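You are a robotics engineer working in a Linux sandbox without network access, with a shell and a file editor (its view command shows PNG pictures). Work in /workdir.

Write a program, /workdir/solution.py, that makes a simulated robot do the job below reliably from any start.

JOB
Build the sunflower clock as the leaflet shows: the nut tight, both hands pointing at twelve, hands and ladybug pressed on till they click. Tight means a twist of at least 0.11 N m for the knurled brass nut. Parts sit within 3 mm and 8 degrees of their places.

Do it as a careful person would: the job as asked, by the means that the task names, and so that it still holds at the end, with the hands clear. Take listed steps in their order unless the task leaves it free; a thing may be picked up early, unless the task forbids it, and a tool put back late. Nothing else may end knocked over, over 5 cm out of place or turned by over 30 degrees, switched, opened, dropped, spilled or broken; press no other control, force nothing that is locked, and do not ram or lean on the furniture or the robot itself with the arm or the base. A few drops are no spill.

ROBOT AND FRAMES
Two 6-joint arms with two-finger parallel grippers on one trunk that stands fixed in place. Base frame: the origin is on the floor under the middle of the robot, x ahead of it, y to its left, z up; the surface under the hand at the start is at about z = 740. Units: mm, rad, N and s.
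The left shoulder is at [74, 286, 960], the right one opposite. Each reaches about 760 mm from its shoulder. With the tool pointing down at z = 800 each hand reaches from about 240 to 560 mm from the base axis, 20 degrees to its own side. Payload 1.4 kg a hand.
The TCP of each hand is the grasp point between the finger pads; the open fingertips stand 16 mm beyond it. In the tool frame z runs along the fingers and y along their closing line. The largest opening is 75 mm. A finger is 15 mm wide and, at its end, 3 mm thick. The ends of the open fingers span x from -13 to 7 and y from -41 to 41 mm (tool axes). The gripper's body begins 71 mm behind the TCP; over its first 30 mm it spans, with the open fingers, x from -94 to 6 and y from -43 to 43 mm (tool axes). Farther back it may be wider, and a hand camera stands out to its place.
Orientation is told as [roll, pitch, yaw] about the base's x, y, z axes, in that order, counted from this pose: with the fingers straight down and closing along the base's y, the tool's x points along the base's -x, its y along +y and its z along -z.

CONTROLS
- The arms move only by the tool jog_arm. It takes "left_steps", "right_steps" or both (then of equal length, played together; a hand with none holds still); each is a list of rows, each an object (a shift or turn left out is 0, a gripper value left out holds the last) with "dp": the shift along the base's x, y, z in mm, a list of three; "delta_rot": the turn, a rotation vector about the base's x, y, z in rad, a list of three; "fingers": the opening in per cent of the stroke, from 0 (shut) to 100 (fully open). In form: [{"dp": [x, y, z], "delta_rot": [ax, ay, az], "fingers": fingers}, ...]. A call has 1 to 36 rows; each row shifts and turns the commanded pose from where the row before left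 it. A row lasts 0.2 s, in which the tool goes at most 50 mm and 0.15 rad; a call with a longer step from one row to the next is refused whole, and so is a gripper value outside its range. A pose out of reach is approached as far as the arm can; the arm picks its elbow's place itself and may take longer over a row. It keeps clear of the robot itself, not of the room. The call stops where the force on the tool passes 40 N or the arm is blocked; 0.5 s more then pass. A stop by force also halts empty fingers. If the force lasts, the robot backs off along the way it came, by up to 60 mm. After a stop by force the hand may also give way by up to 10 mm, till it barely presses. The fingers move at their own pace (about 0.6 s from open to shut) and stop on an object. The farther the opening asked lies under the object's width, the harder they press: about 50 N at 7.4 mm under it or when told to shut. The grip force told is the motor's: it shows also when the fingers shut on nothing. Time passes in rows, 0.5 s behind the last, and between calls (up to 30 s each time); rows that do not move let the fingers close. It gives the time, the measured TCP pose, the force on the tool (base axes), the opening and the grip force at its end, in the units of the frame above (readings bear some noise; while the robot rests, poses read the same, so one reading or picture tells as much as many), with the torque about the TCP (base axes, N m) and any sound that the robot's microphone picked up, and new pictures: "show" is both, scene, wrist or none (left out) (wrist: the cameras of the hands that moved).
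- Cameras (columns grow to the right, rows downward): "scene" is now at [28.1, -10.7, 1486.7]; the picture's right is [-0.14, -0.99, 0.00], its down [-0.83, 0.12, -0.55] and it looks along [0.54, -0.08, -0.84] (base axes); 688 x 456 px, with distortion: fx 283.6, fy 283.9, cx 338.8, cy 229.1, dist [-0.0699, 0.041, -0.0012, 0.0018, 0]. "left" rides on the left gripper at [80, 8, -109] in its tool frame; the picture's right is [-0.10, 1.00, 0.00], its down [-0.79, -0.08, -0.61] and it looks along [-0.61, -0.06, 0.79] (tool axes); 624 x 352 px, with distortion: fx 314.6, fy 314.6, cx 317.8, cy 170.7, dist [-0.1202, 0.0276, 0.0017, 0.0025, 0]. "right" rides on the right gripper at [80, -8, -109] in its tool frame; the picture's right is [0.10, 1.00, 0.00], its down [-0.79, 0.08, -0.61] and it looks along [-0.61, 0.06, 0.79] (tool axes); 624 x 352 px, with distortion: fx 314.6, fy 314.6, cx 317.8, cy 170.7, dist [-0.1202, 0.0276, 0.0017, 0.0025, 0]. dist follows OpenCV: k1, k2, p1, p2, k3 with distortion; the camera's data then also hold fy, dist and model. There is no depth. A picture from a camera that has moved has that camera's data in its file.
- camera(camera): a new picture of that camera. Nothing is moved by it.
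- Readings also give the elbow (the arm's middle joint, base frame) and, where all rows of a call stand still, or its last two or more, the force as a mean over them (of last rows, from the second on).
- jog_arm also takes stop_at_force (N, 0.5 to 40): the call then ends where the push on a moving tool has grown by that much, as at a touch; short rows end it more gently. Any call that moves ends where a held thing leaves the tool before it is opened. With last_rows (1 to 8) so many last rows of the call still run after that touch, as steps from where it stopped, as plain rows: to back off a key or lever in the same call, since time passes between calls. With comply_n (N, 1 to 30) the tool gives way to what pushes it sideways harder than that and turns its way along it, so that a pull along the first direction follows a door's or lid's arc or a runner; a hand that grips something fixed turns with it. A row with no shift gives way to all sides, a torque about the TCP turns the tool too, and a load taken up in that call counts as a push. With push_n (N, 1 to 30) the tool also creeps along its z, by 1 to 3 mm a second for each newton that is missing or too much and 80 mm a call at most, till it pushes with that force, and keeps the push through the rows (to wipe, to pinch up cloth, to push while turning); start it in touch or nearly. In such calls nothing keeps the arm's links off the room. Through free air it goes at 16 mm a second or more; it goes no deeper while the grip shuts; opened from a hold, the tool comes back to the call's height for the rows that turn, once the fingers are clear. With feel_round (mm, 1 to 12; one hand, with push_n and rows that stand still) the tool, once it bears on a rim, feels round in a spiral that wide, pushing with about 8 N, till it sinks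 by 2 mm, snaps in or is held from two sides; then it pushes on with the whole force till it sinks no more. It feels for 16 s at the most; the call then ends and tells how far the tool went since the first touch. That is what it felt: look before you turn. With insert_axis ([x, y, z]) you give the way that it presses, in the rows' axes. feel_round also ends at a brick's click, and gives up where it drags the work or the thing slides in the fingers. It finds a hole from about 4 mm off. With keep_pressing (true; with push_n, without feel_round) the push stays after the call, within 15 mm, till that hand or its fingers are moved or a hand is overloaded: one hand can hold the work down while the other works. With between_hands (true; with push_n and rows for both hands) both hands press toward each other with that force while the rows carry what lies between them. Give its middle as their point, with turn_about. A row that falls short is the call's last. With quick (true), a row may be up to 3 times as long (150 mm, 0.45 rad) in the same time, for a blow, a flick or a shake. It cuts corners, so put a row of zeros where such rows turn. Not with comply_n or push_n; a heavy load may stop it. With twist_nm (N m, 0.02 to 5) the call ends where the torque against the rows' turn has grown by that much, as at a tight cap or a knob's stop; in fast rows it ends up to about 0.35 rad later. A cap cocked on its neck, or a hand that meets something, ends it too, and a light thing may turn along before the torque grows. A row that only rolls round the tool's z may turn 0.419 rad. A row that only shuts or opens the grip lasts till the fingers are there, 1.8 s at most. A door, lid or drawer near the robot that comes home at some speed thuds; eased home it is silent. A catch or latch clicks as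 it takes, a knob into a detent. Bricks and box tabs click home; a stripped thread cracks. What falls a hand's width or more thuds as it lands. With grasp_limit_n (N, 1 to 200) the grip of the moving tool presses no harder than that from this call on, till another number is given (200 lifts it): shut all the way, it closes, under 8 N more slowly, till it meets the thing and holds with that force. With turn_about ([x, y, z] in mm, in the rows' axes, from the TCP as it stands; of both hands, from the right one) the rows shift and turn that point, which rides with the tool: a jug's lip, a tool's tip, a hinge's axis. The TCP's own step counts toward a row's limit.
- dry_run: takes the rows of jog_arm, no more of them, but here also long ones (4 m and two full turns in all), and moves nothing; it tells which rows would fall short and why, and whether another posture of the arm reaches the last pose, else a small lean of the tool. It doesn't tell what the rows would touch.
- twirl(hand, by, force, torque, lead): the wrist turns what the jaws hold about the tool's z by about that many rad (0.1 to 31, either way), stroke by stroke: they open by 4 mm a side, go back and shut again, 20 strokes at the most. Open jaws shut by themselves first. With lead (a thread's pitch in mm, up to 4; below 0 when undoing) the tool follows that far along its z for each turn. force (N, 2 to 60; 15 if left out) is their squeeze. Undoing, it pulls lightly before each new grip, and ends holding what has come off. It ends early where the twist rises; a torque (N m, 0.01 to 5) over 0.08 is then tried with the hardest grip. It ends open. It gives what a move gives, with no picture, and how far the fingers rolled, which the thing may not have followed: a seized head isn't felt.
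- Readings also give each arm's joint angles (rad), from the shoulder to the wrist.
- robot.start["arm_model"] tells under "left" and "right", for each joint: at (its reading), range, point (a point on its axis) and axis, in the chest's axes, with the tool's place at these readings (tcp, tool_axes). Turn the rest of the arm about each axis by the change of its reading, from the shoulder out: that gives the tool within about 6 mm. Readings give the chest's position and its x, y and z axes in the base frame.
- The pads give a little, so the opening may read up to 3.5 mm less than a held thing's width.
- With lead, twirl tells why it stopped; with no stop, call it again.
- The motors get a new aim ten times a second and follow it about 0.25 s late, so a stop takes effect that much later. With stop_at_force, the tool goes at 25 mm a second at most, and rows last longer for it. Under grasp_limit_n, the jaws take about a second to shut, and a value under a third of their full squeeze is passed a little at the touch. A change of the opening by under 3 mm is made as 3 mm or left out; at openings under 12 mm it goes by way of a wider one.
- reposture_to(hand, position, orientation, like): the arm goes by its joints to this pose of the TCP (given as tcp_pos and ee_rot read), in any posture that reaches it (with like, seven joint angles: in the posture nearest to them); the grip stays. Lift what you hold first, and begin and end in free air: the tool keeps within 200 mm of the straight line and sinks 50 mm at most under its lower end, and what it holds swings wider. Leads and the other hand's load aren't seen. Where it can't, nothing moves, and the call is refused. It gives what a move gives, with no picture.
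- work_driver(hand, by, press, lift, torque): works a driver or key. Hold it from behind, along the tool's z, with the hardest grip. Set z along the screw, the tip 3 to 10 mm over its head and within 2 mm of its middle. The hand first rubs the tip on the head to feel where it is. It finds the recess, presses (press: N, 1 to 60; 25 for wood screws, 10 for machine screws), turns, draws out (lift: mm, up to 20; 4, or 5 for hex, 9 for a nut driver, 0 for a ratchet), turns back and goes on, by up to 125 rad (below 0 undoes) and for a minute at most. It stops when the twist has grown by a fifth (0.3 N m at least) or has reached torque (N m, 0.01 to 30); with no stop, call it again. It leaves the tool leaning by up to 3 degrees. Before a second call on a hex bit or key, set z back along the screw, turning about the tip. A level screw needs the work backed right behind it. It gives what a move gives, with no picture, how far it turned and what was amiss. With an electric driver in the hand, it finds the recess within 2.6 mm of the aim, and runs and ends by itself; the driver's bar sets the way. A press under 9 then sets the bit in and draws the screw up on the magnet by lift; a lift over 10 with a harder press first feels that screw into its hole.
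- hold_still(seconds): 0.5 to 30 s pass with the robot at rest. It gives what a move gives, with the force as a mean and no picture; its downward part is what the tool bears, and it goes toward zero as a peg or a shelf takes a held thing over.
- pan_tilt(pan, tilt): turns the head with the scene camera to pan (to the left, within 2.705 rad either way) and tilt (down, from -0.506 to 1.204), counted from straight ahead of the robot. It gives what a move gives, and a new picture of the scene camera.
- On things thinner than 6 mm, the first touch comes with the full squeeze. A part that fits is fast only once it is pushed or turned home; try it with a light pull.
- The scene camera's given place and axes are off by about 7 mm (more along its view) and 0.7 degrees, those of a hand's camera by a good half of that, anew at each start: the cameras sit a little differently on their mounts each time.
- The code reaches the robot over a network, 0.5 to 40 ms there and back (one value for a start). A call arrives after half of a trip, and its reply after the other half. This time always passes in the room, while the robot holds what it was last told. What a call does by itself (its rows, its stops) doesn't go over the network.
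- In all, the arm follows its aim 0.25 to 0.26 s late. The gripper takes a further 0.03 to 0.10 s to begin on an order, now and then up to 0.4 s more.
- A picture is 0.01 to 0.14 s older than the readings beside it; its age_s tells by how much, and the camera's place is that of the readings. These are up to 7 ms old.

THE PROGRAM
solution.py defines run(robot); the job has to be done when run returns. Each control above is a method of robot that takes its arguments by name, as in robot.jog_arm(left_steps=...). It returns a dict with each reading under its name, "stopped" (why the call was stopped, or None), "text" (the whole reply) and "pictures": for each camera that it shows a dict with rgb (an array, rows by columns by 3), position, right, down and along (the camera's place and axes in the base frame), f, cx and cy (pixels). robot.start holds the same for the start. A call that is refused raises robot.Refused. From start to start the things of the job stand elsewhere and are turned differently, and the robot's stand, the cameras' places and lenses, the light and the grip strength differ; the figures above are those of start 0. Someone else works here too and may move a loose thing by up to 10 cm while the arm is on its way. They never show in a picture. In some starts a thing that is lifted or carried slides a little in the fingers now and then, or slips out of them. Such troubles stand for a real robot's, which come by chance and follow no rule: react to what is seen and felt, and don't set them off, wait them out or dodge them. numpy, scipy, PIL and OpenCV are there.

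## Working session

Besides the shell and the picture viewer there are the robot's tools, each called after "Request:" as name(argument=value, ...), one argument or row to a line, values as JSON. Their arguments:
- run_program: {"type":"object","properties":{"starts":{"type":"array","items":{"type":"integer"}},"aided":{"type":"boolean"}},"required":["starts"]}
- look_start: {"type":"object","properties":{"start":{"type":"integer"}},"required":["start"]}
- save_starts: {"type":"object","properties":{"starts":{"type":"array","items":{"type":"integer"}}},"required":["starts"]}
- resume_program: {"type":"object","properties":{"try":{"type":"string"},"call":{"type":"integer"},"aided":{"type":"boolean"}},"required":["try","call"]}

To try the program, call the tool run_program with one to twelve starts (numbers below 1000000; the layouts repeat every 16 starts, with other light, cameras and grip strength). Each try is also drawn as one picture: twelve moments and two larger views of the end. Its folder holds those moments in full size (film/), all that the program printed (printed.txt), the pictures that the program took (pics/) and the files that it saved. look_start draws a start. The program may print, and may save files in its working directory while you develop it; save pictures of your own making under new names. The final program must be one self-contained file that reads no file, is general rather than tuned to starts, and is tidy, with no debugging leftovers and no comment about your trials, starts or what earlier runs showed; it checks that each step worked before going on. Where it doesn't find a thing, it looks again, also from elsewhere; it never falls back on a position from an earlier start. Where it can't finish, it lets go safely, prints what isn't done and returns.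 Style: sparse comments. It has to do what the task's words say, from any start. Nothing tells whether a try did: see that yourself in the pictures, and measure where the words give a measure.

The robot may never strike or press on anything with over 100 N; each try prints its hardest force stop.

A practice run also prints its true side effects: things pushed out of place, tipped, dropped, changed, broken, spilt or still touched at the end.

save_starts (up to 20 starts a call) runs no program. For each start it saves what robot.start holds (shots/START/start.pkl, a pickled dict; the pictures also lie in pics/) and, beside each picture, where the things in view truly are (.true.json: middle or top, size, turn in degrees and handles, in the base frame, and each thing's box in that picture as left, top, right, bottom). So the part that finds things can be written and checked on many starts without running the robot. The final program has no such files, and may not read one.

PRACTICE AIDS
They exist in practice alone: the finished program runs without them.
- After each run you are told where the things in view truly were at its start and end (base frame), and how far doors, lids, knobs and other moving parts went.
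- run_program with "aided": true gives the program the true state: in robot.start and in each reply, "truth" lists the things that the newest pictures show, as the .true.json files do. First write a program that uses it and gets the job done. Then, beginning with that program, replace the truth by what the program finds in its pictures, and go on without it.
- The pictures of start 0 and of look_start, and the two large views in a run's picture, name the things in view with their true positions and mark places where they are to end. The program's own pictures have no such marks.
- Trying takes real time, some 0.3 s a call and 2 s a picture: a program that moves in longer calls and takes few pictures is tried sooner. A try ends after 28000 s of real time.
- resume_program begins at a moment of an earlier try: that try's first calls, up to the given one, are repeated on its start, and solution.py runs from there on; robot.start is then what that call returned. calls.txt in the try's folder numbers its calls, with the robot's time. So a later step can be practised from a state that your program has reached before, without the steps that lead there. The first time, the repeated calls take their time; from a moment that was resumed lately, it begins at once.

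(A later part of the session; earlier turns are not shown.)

View /workdir/view/e1.png

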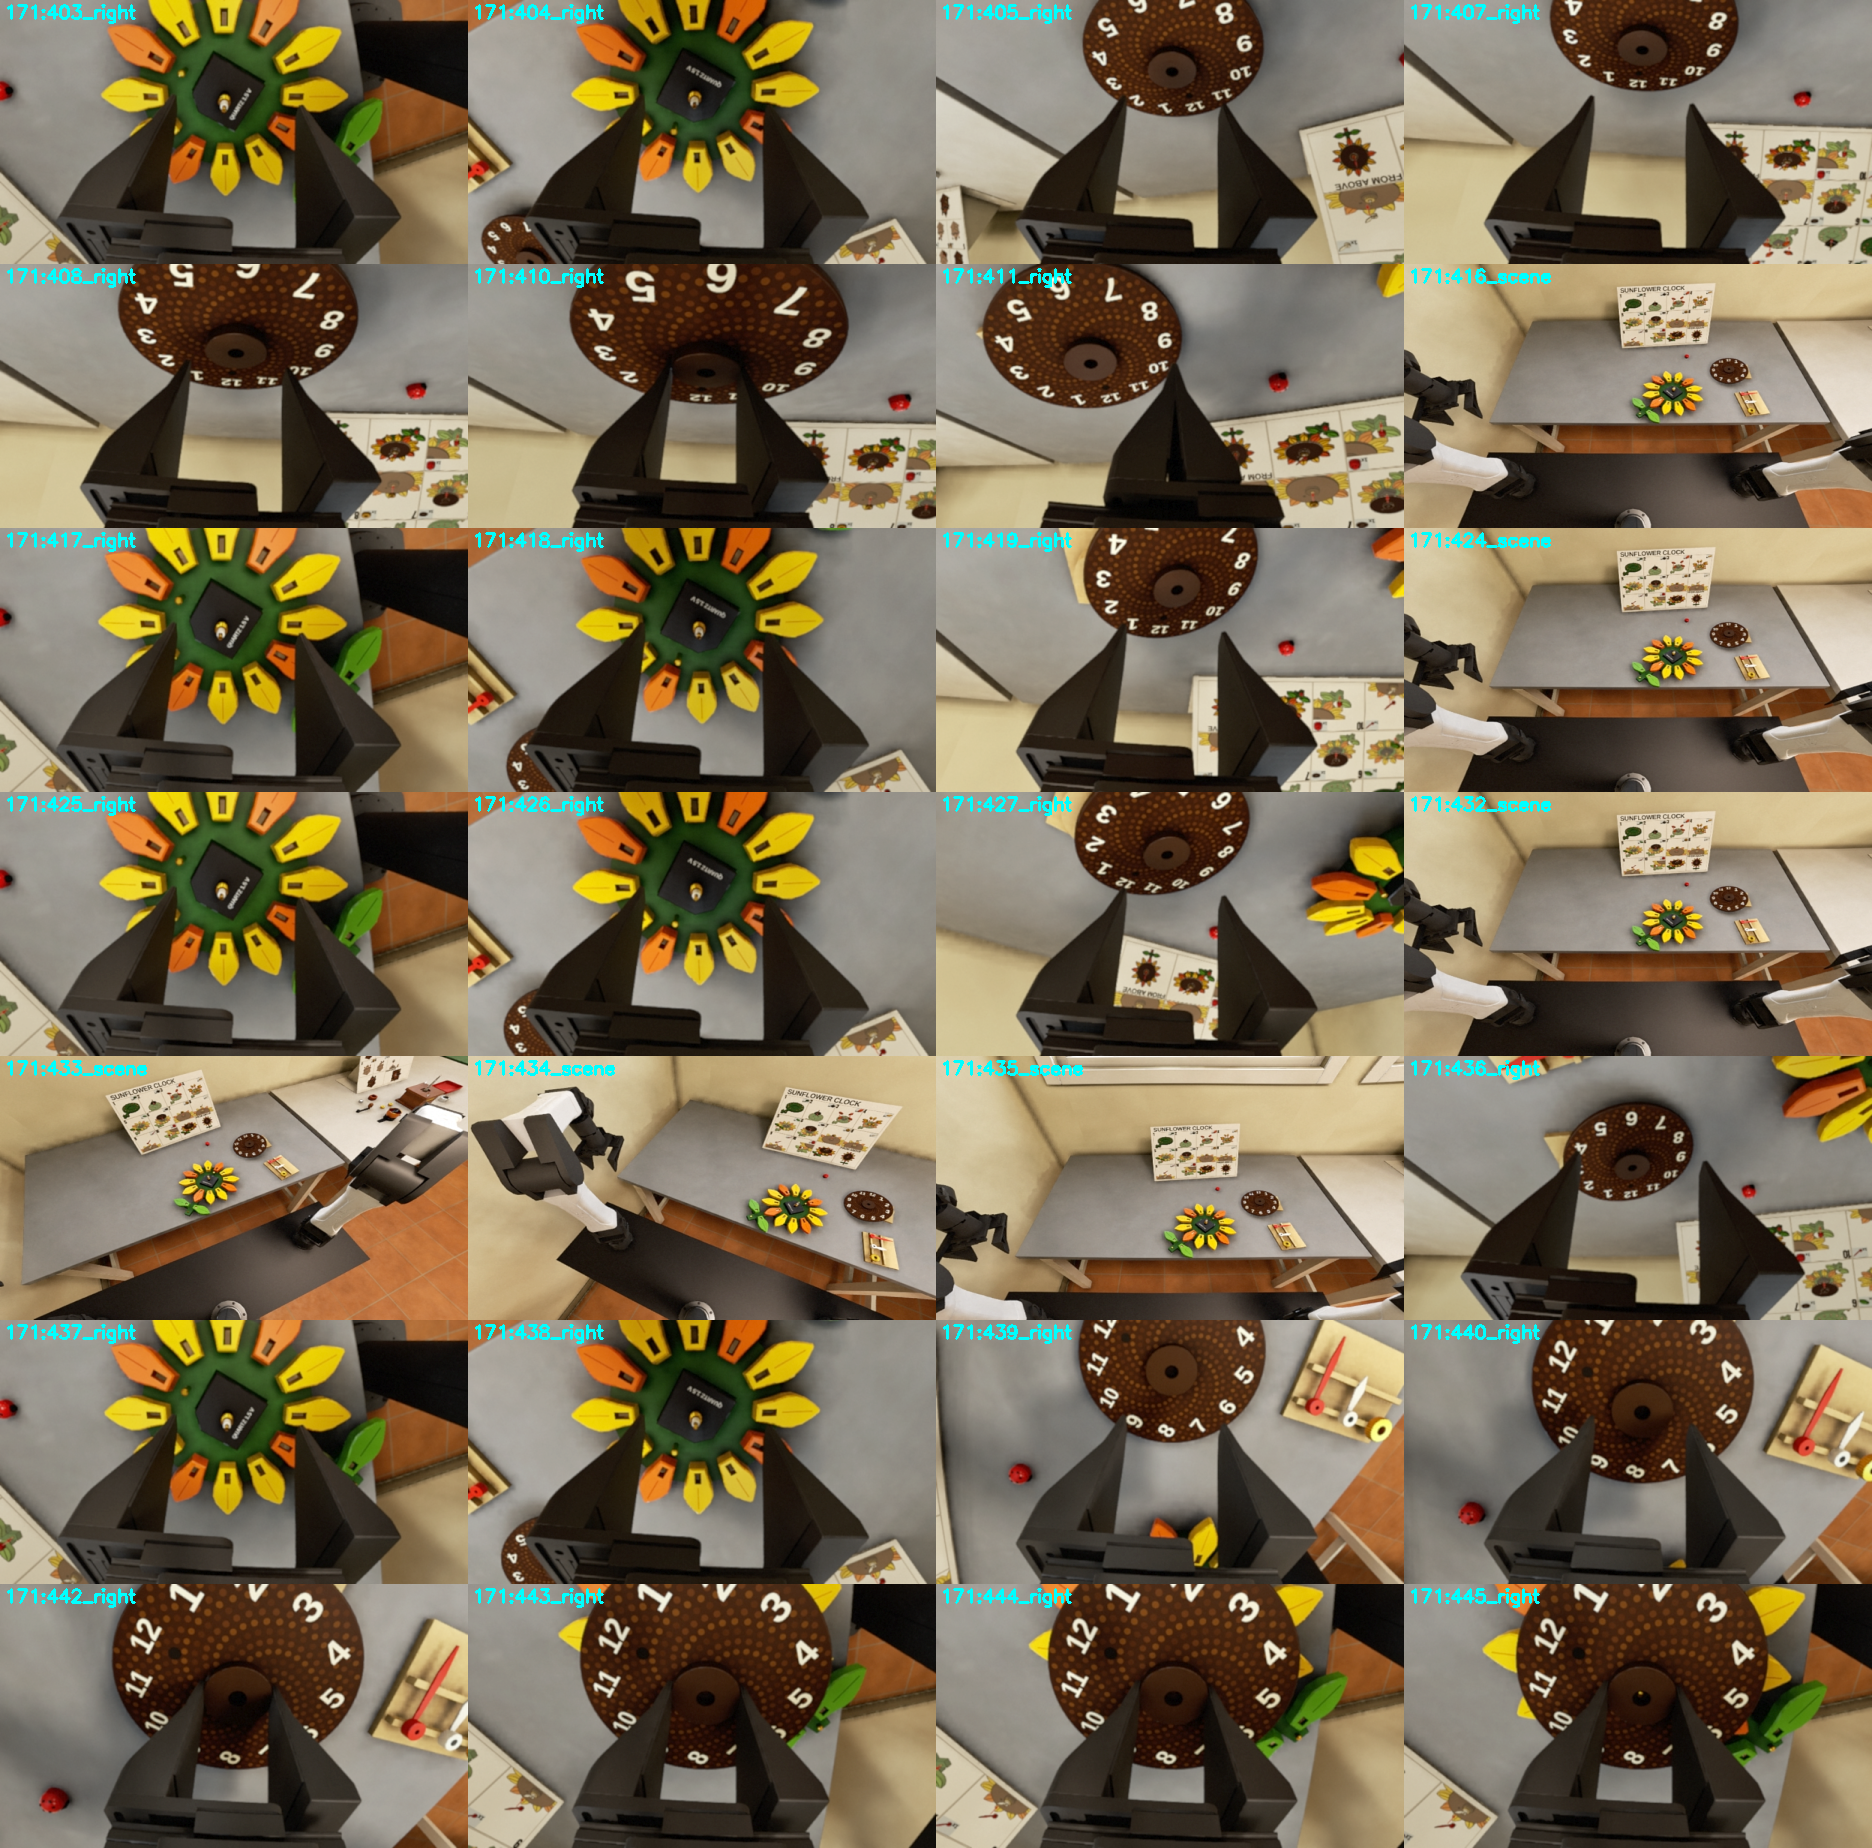

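View /workdir/view/e2.png

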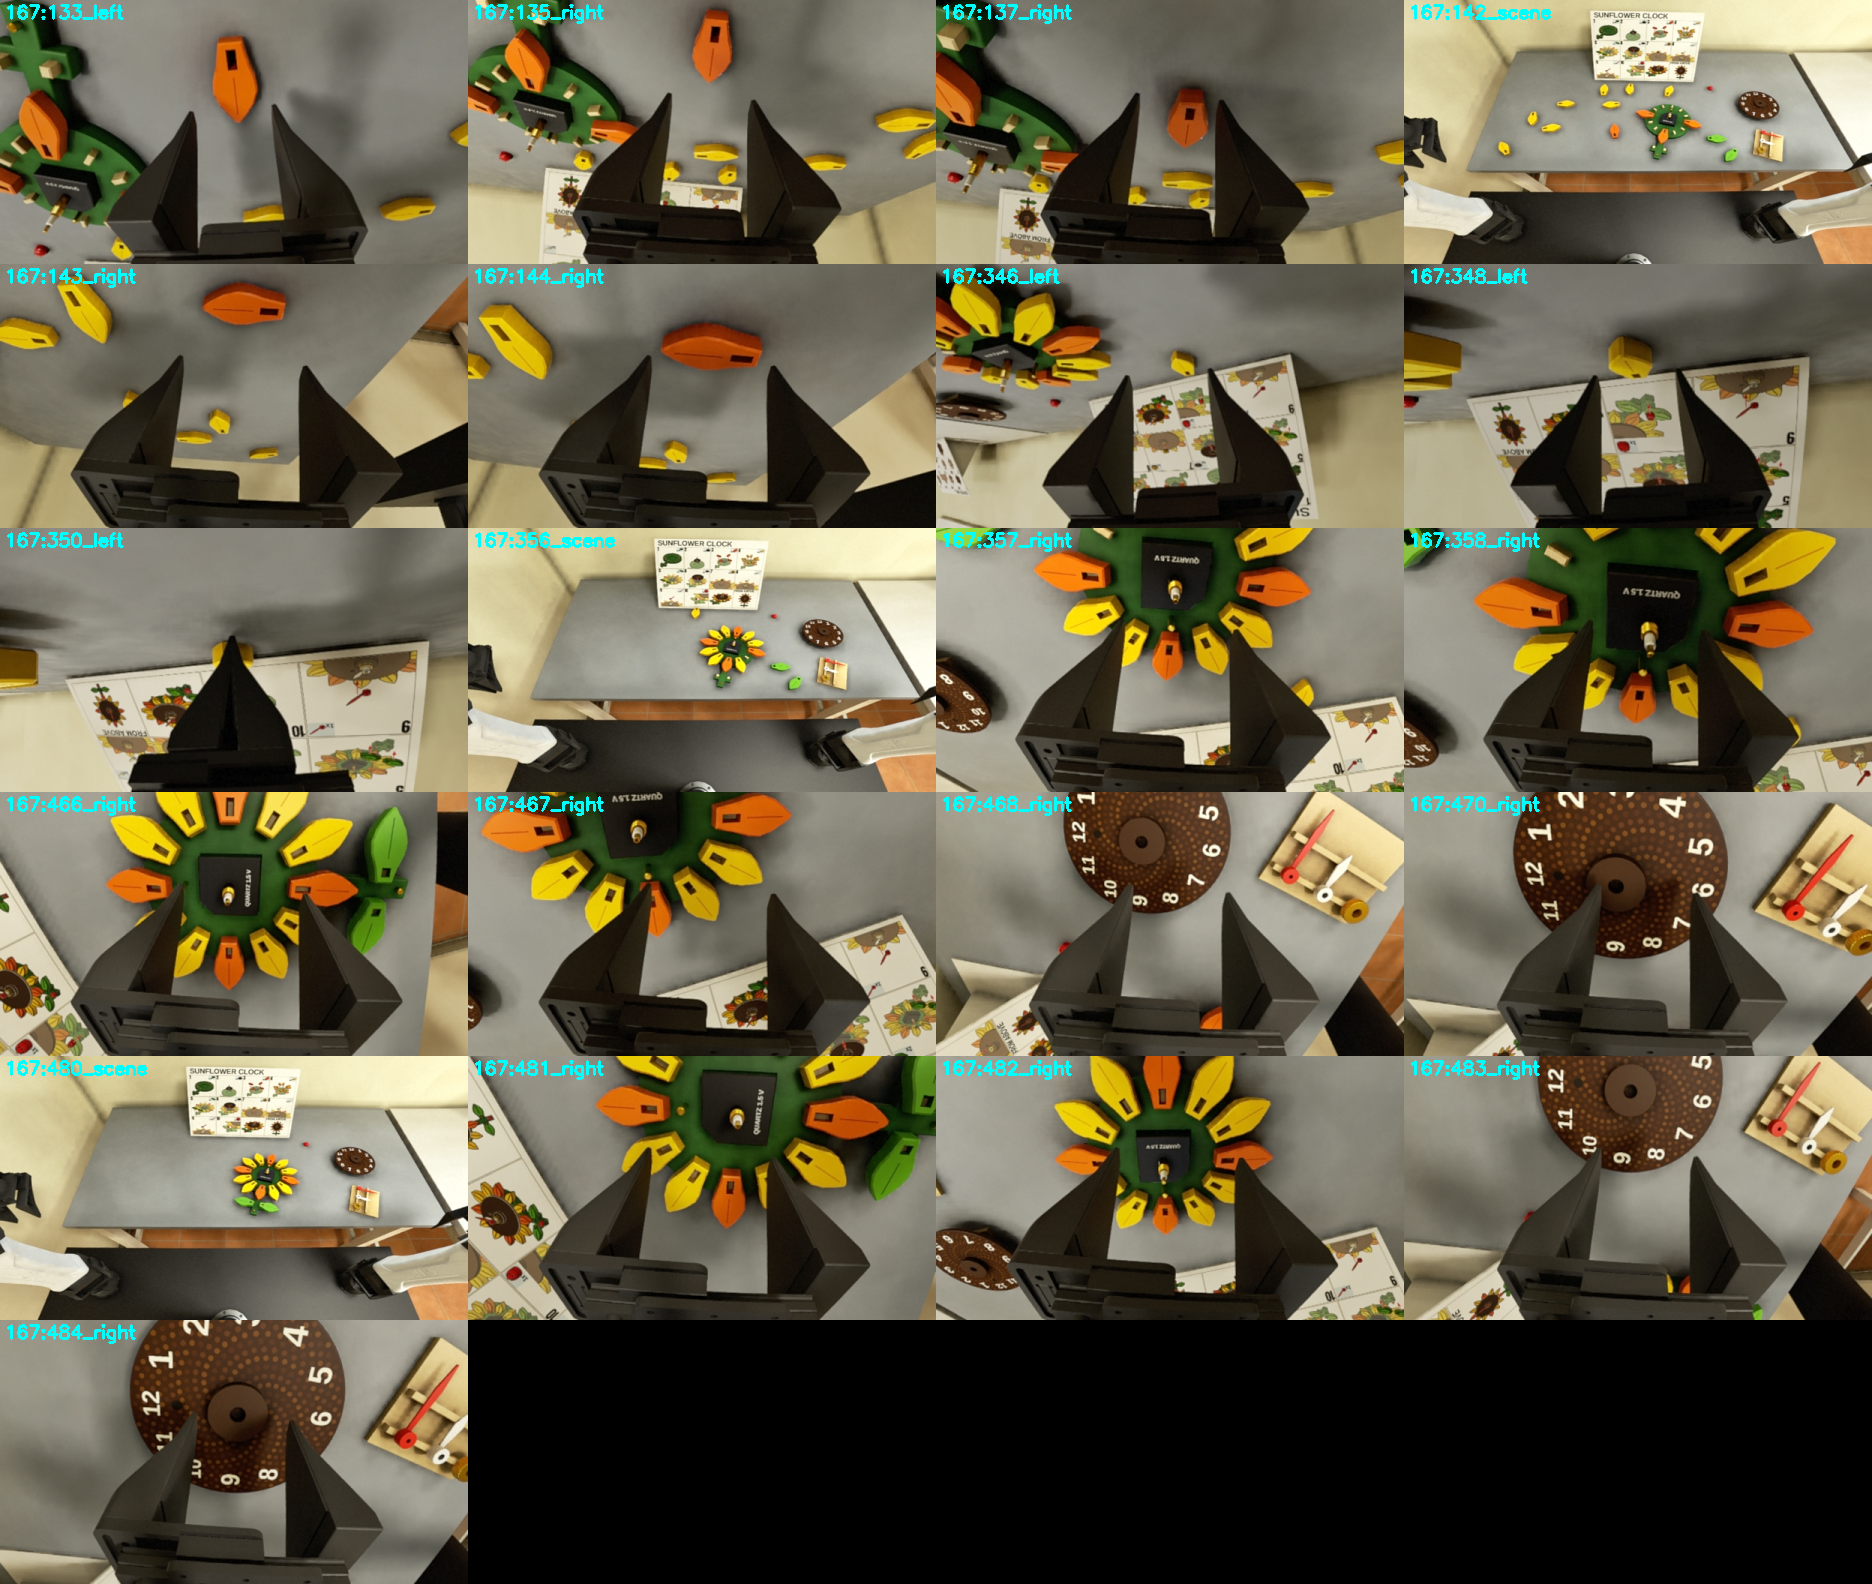

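View /workdir/view/e3.png

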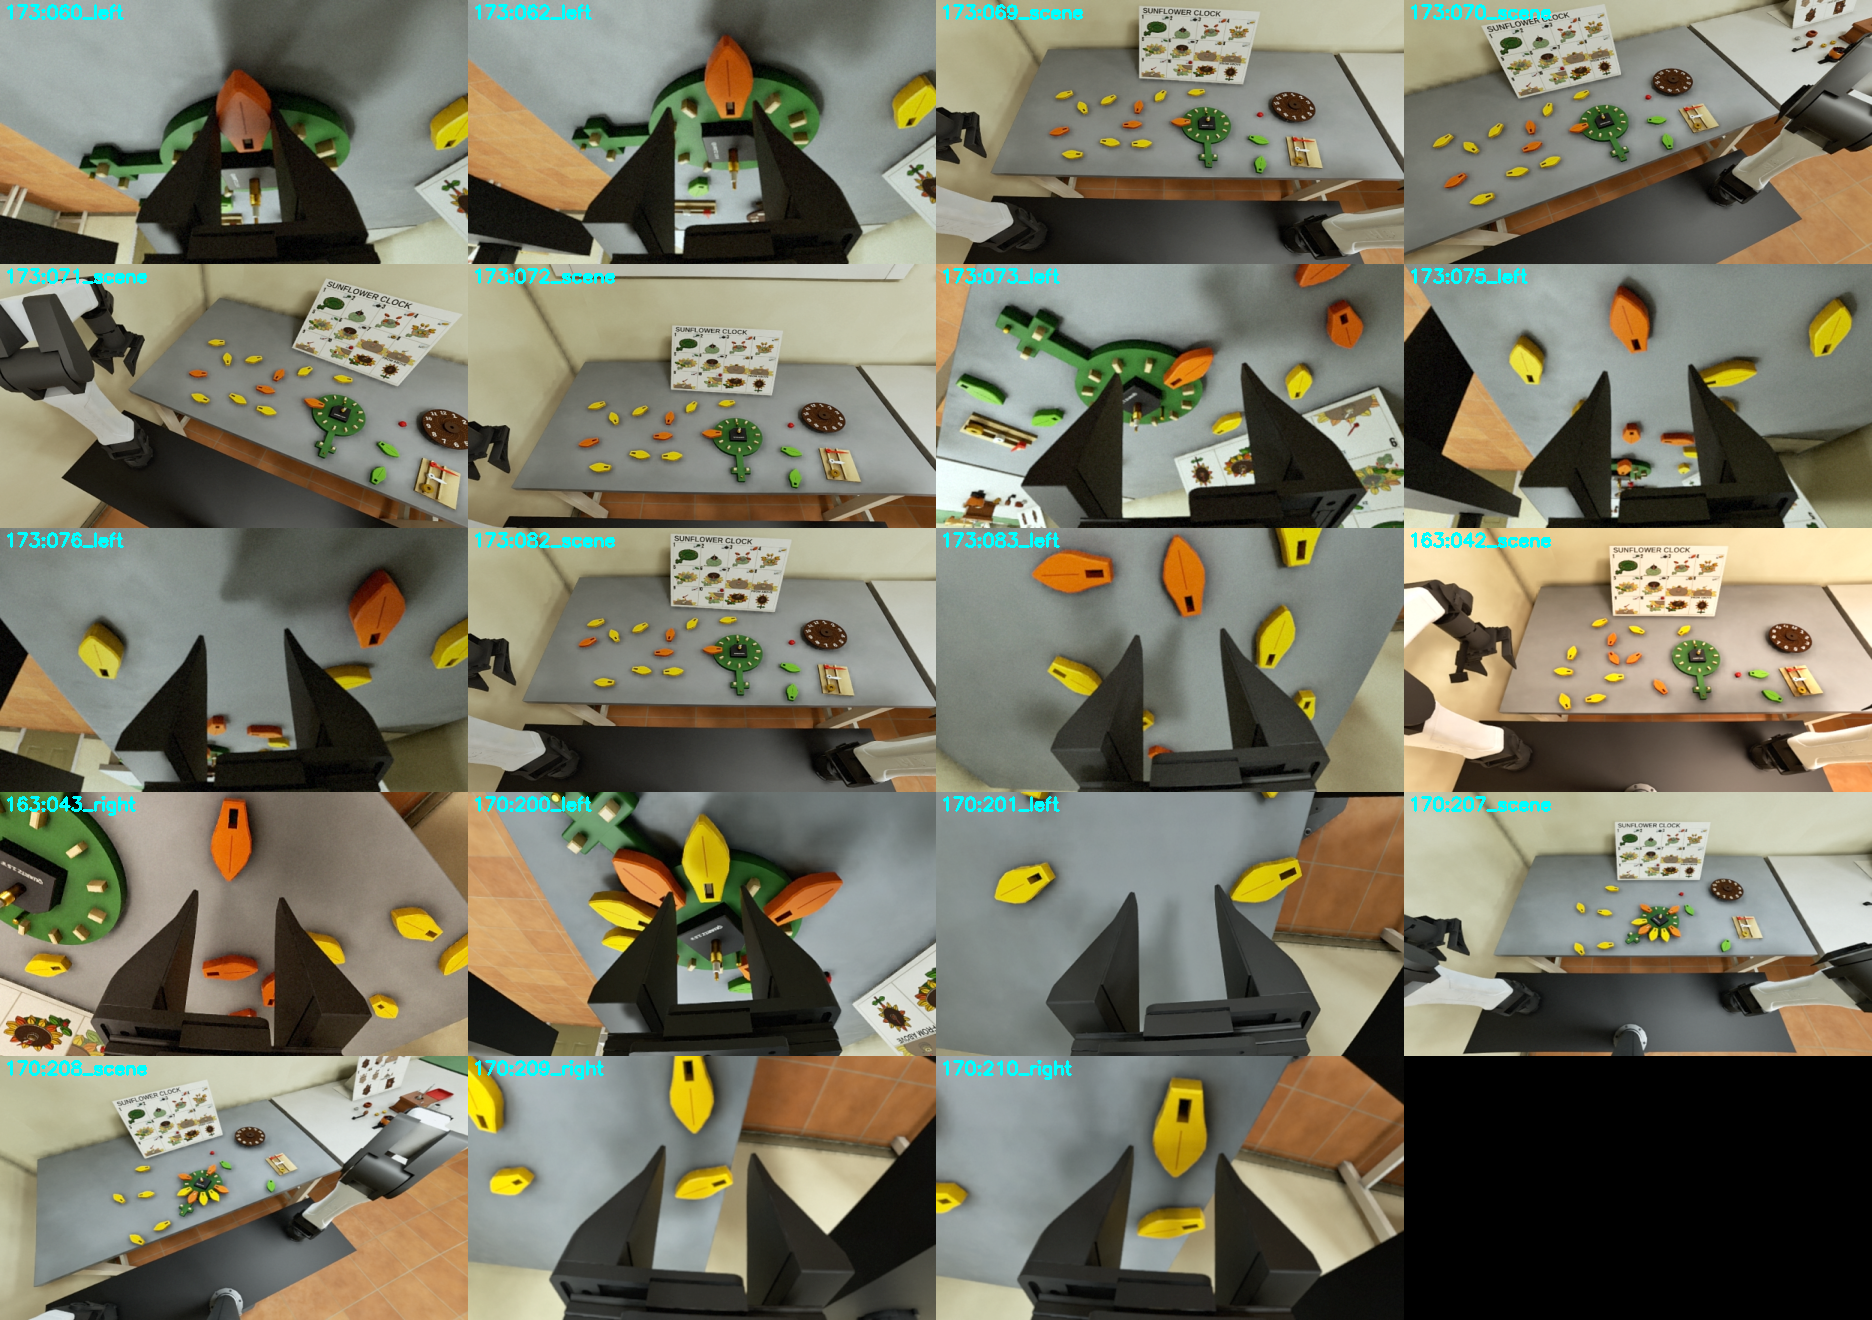

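```bash
cd /workdir && for s in 173 175; do echo $s: $(ls runs/049_start$s/pics | grep '\.png' | sed 's/_right.png/r/;s/_left.png/l/;s/_scene.png/S/' | tr '\n' ' '); echo; done; cat runs/049_start175/printed.txt; grep -c . runs/049_start175/calls.txt; grep -v 'jog_arm$' runs/049_start175/calls.txt | head
```

```text
173: 000l 000r 000S 004S 006S 007r 009r 010r 012r 013r 015r 018r 020r 021r 029r 032r 034r 038l 039l 041l 042l 044l 045l 049l 050l 052l 060l 062l 069S 070S 071S 072S 073l 075l 076l 082S 083l 085l 086l 089l 090l 093l 096r 097r 100r 102r 103r 110r 113r 115l 116l 119l 120l 123l 126r 127r 129r 130r 132r 138r 140r 143l 144l 147l 148l 152l 154r 155r 158r 159r 160r 171r 174r 175r 176r 179r 180r 181r 189r 191r 193l 194l 197l 198l 199l 208l 210l 211l 213l 215l 216l 217l 230l 233l 234l 235l 238l 239l 242l 245r 246r 248r 249r 250r 259r 261r 262r 264r 267r 268r 271r 273r 274r 276r 277r 278r 284r 286r 289l 290l 294l 295l 298l 300r 302r 304r 305r 306r 313r 323r 325r 328l 330l 332l 333l 336l 338r 339r 343r 344r 345r 359r 361r 363l 365l 366l 368l 369l 370l 383l 385l 388r 389r 391r 392r 393r 399r 407r 409r 410r 412r 414r 415r 416r 431r 433r 434r 435r 436r 438r 439r 441r 442r 445r 446r 447r 450r 451r 453r 454r 464r 465r 466r 468r 469r 470r 471r 480r 481r 489r 501r 511r 520r 527r 533r 540r 546r 553r 567r 568r 569r 571r 572r 573r 586r 609r 634r 644r 668r 679r 693r 708r 718r 722r 723r 724r 726r 727r 729r 744r 749r 754r 755r 756r 759r 760r 761r 769r 774r

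175: 000l 000r 000S 004S 006S 007r 009r 010r 012r 013r 015r 017r 018r 020r 028r 031r 033r 035r 038r 040r 041r 051r 053r 054r 056r 058r 059r 063r 064r 066r 074r 077l 078l 079l 081l 082l 084l 086l 087l 091l 092l 095l 097l 098l 102l 104r 106r 108r 109r 110r 117r 119r 121r 123r 126r 127r 128r 140r 142r 145l 147l 153l 154l 157l 160r 161r 163r 164r 166r 172r 174r 176r 178r 181r 182r 183r 191r 193r 196r 197r 199r 201r 202r 203r 214r 216r 217r 219r 222r 223r 227r 228r 229r 231r 232r 234r 241r 243r 245l 247l 249l 250l 253l 254l 255l 258l 259l 262l 264r 265r 268r 270r 271r 280r 282r 286r 287r 290r 291r 292r 299r 301r 304l 305l 308l 309l 312l 314r 315r 318r 319r 320r 326r 328r 330l 331l 334l 335l 338l 340r 341r 343r 344r 345r 356r 358r 360l 361l 363l 364l 367l 370r 371r 374r 375r 376r 383r 385r 387r 389r 391r 392r 393r 399r 401r 402r 403r 406r 407r 408r 415r 417r 418r 419r 420r 421r 423r 425r 426r 429r 431r 432r 434r 435r 436r 437r 452r 453r 454r 457r 458r 459r 460r 470r 471r 478r 490r 504r 511r 518r 524r 531r 539r 545r 588r 589r 590r 592r 593r 594r 605r 610r 611r 612r 614r 615r 616r 625r 631r 632r 633r 635r 636r 637r 644r 650r

596
3 7.0 s pan_tilt
5 9.8 s pan_tilt
```

View /workdir/runs/049_start175/film.png

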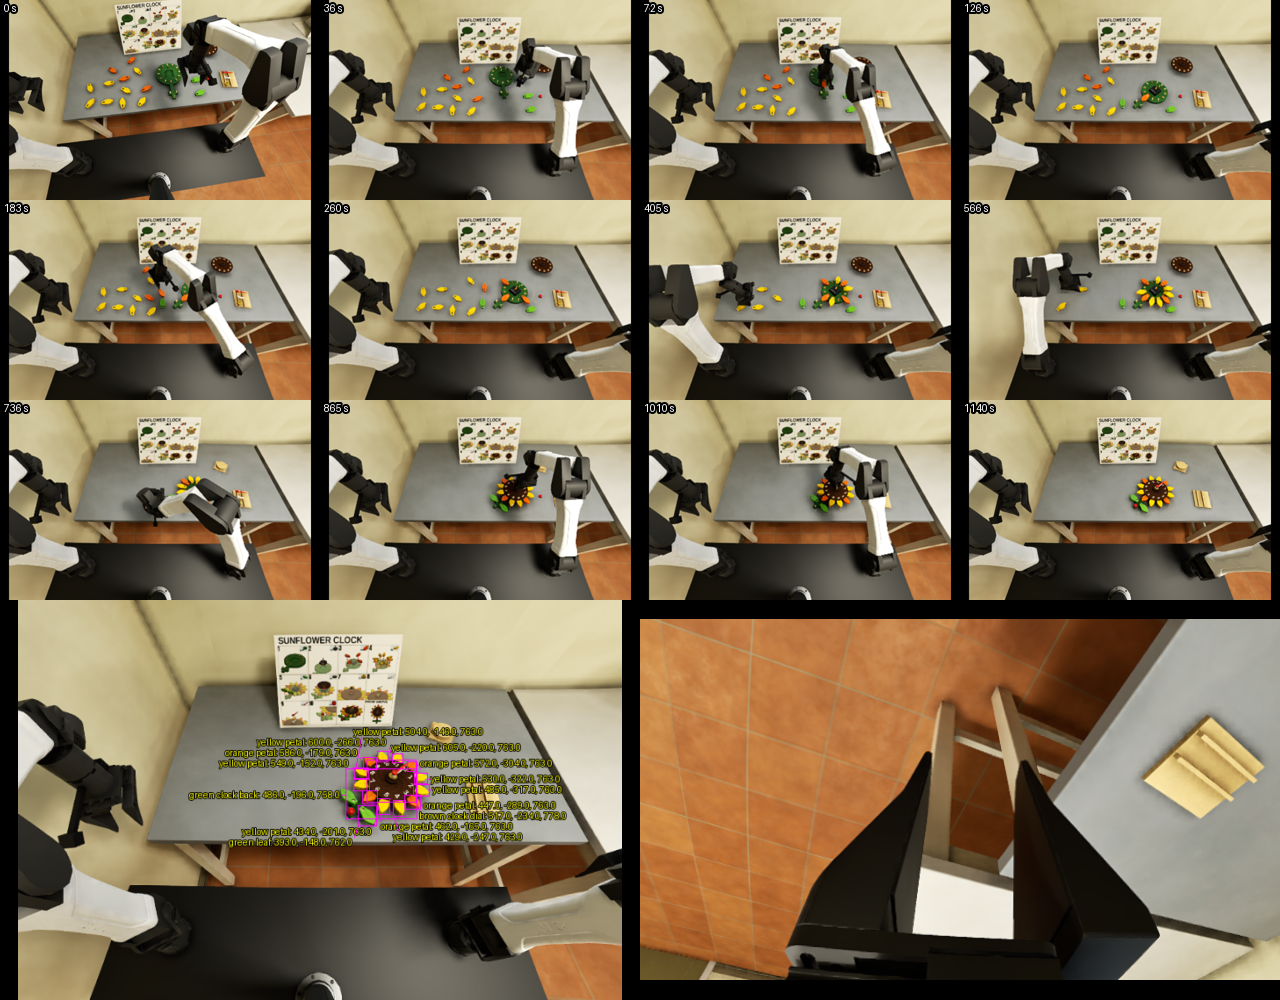

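```bash
cd /workdir && python - <<'E'
import glob,os,cv2,numpy as np
ims=[]
for r,ns in (('173',(553,567,568,569,571,572,573,586,609,634,644,668,679,693,708,718,722,729,744,749)),('175',(531,539,545,588))):
  for n in ns:
    im=cv2.imread(glob.glob('/workdir/runs/049_start%s/pics/%03d_*.png'%(r,n))[0]);im=(255*(im/255.)**.7).astype(np.uint8)
    im=cv2.resize(im[50:170,255:375],None,fx=2.5,fy=2.5,interpolation=cv2.INTER_CUBIC);cv2.putText(im,'%s:%d'%(r,n),(4,16),0,.55,(255,255,0),2);ims.append(im)
cv2.imwrite('/workdir/view/s.png',np.vstack([np.hstack(ims[k:k+6]) for k in range(0,len(ims),6)]))
E
```

```text
(no output)
```

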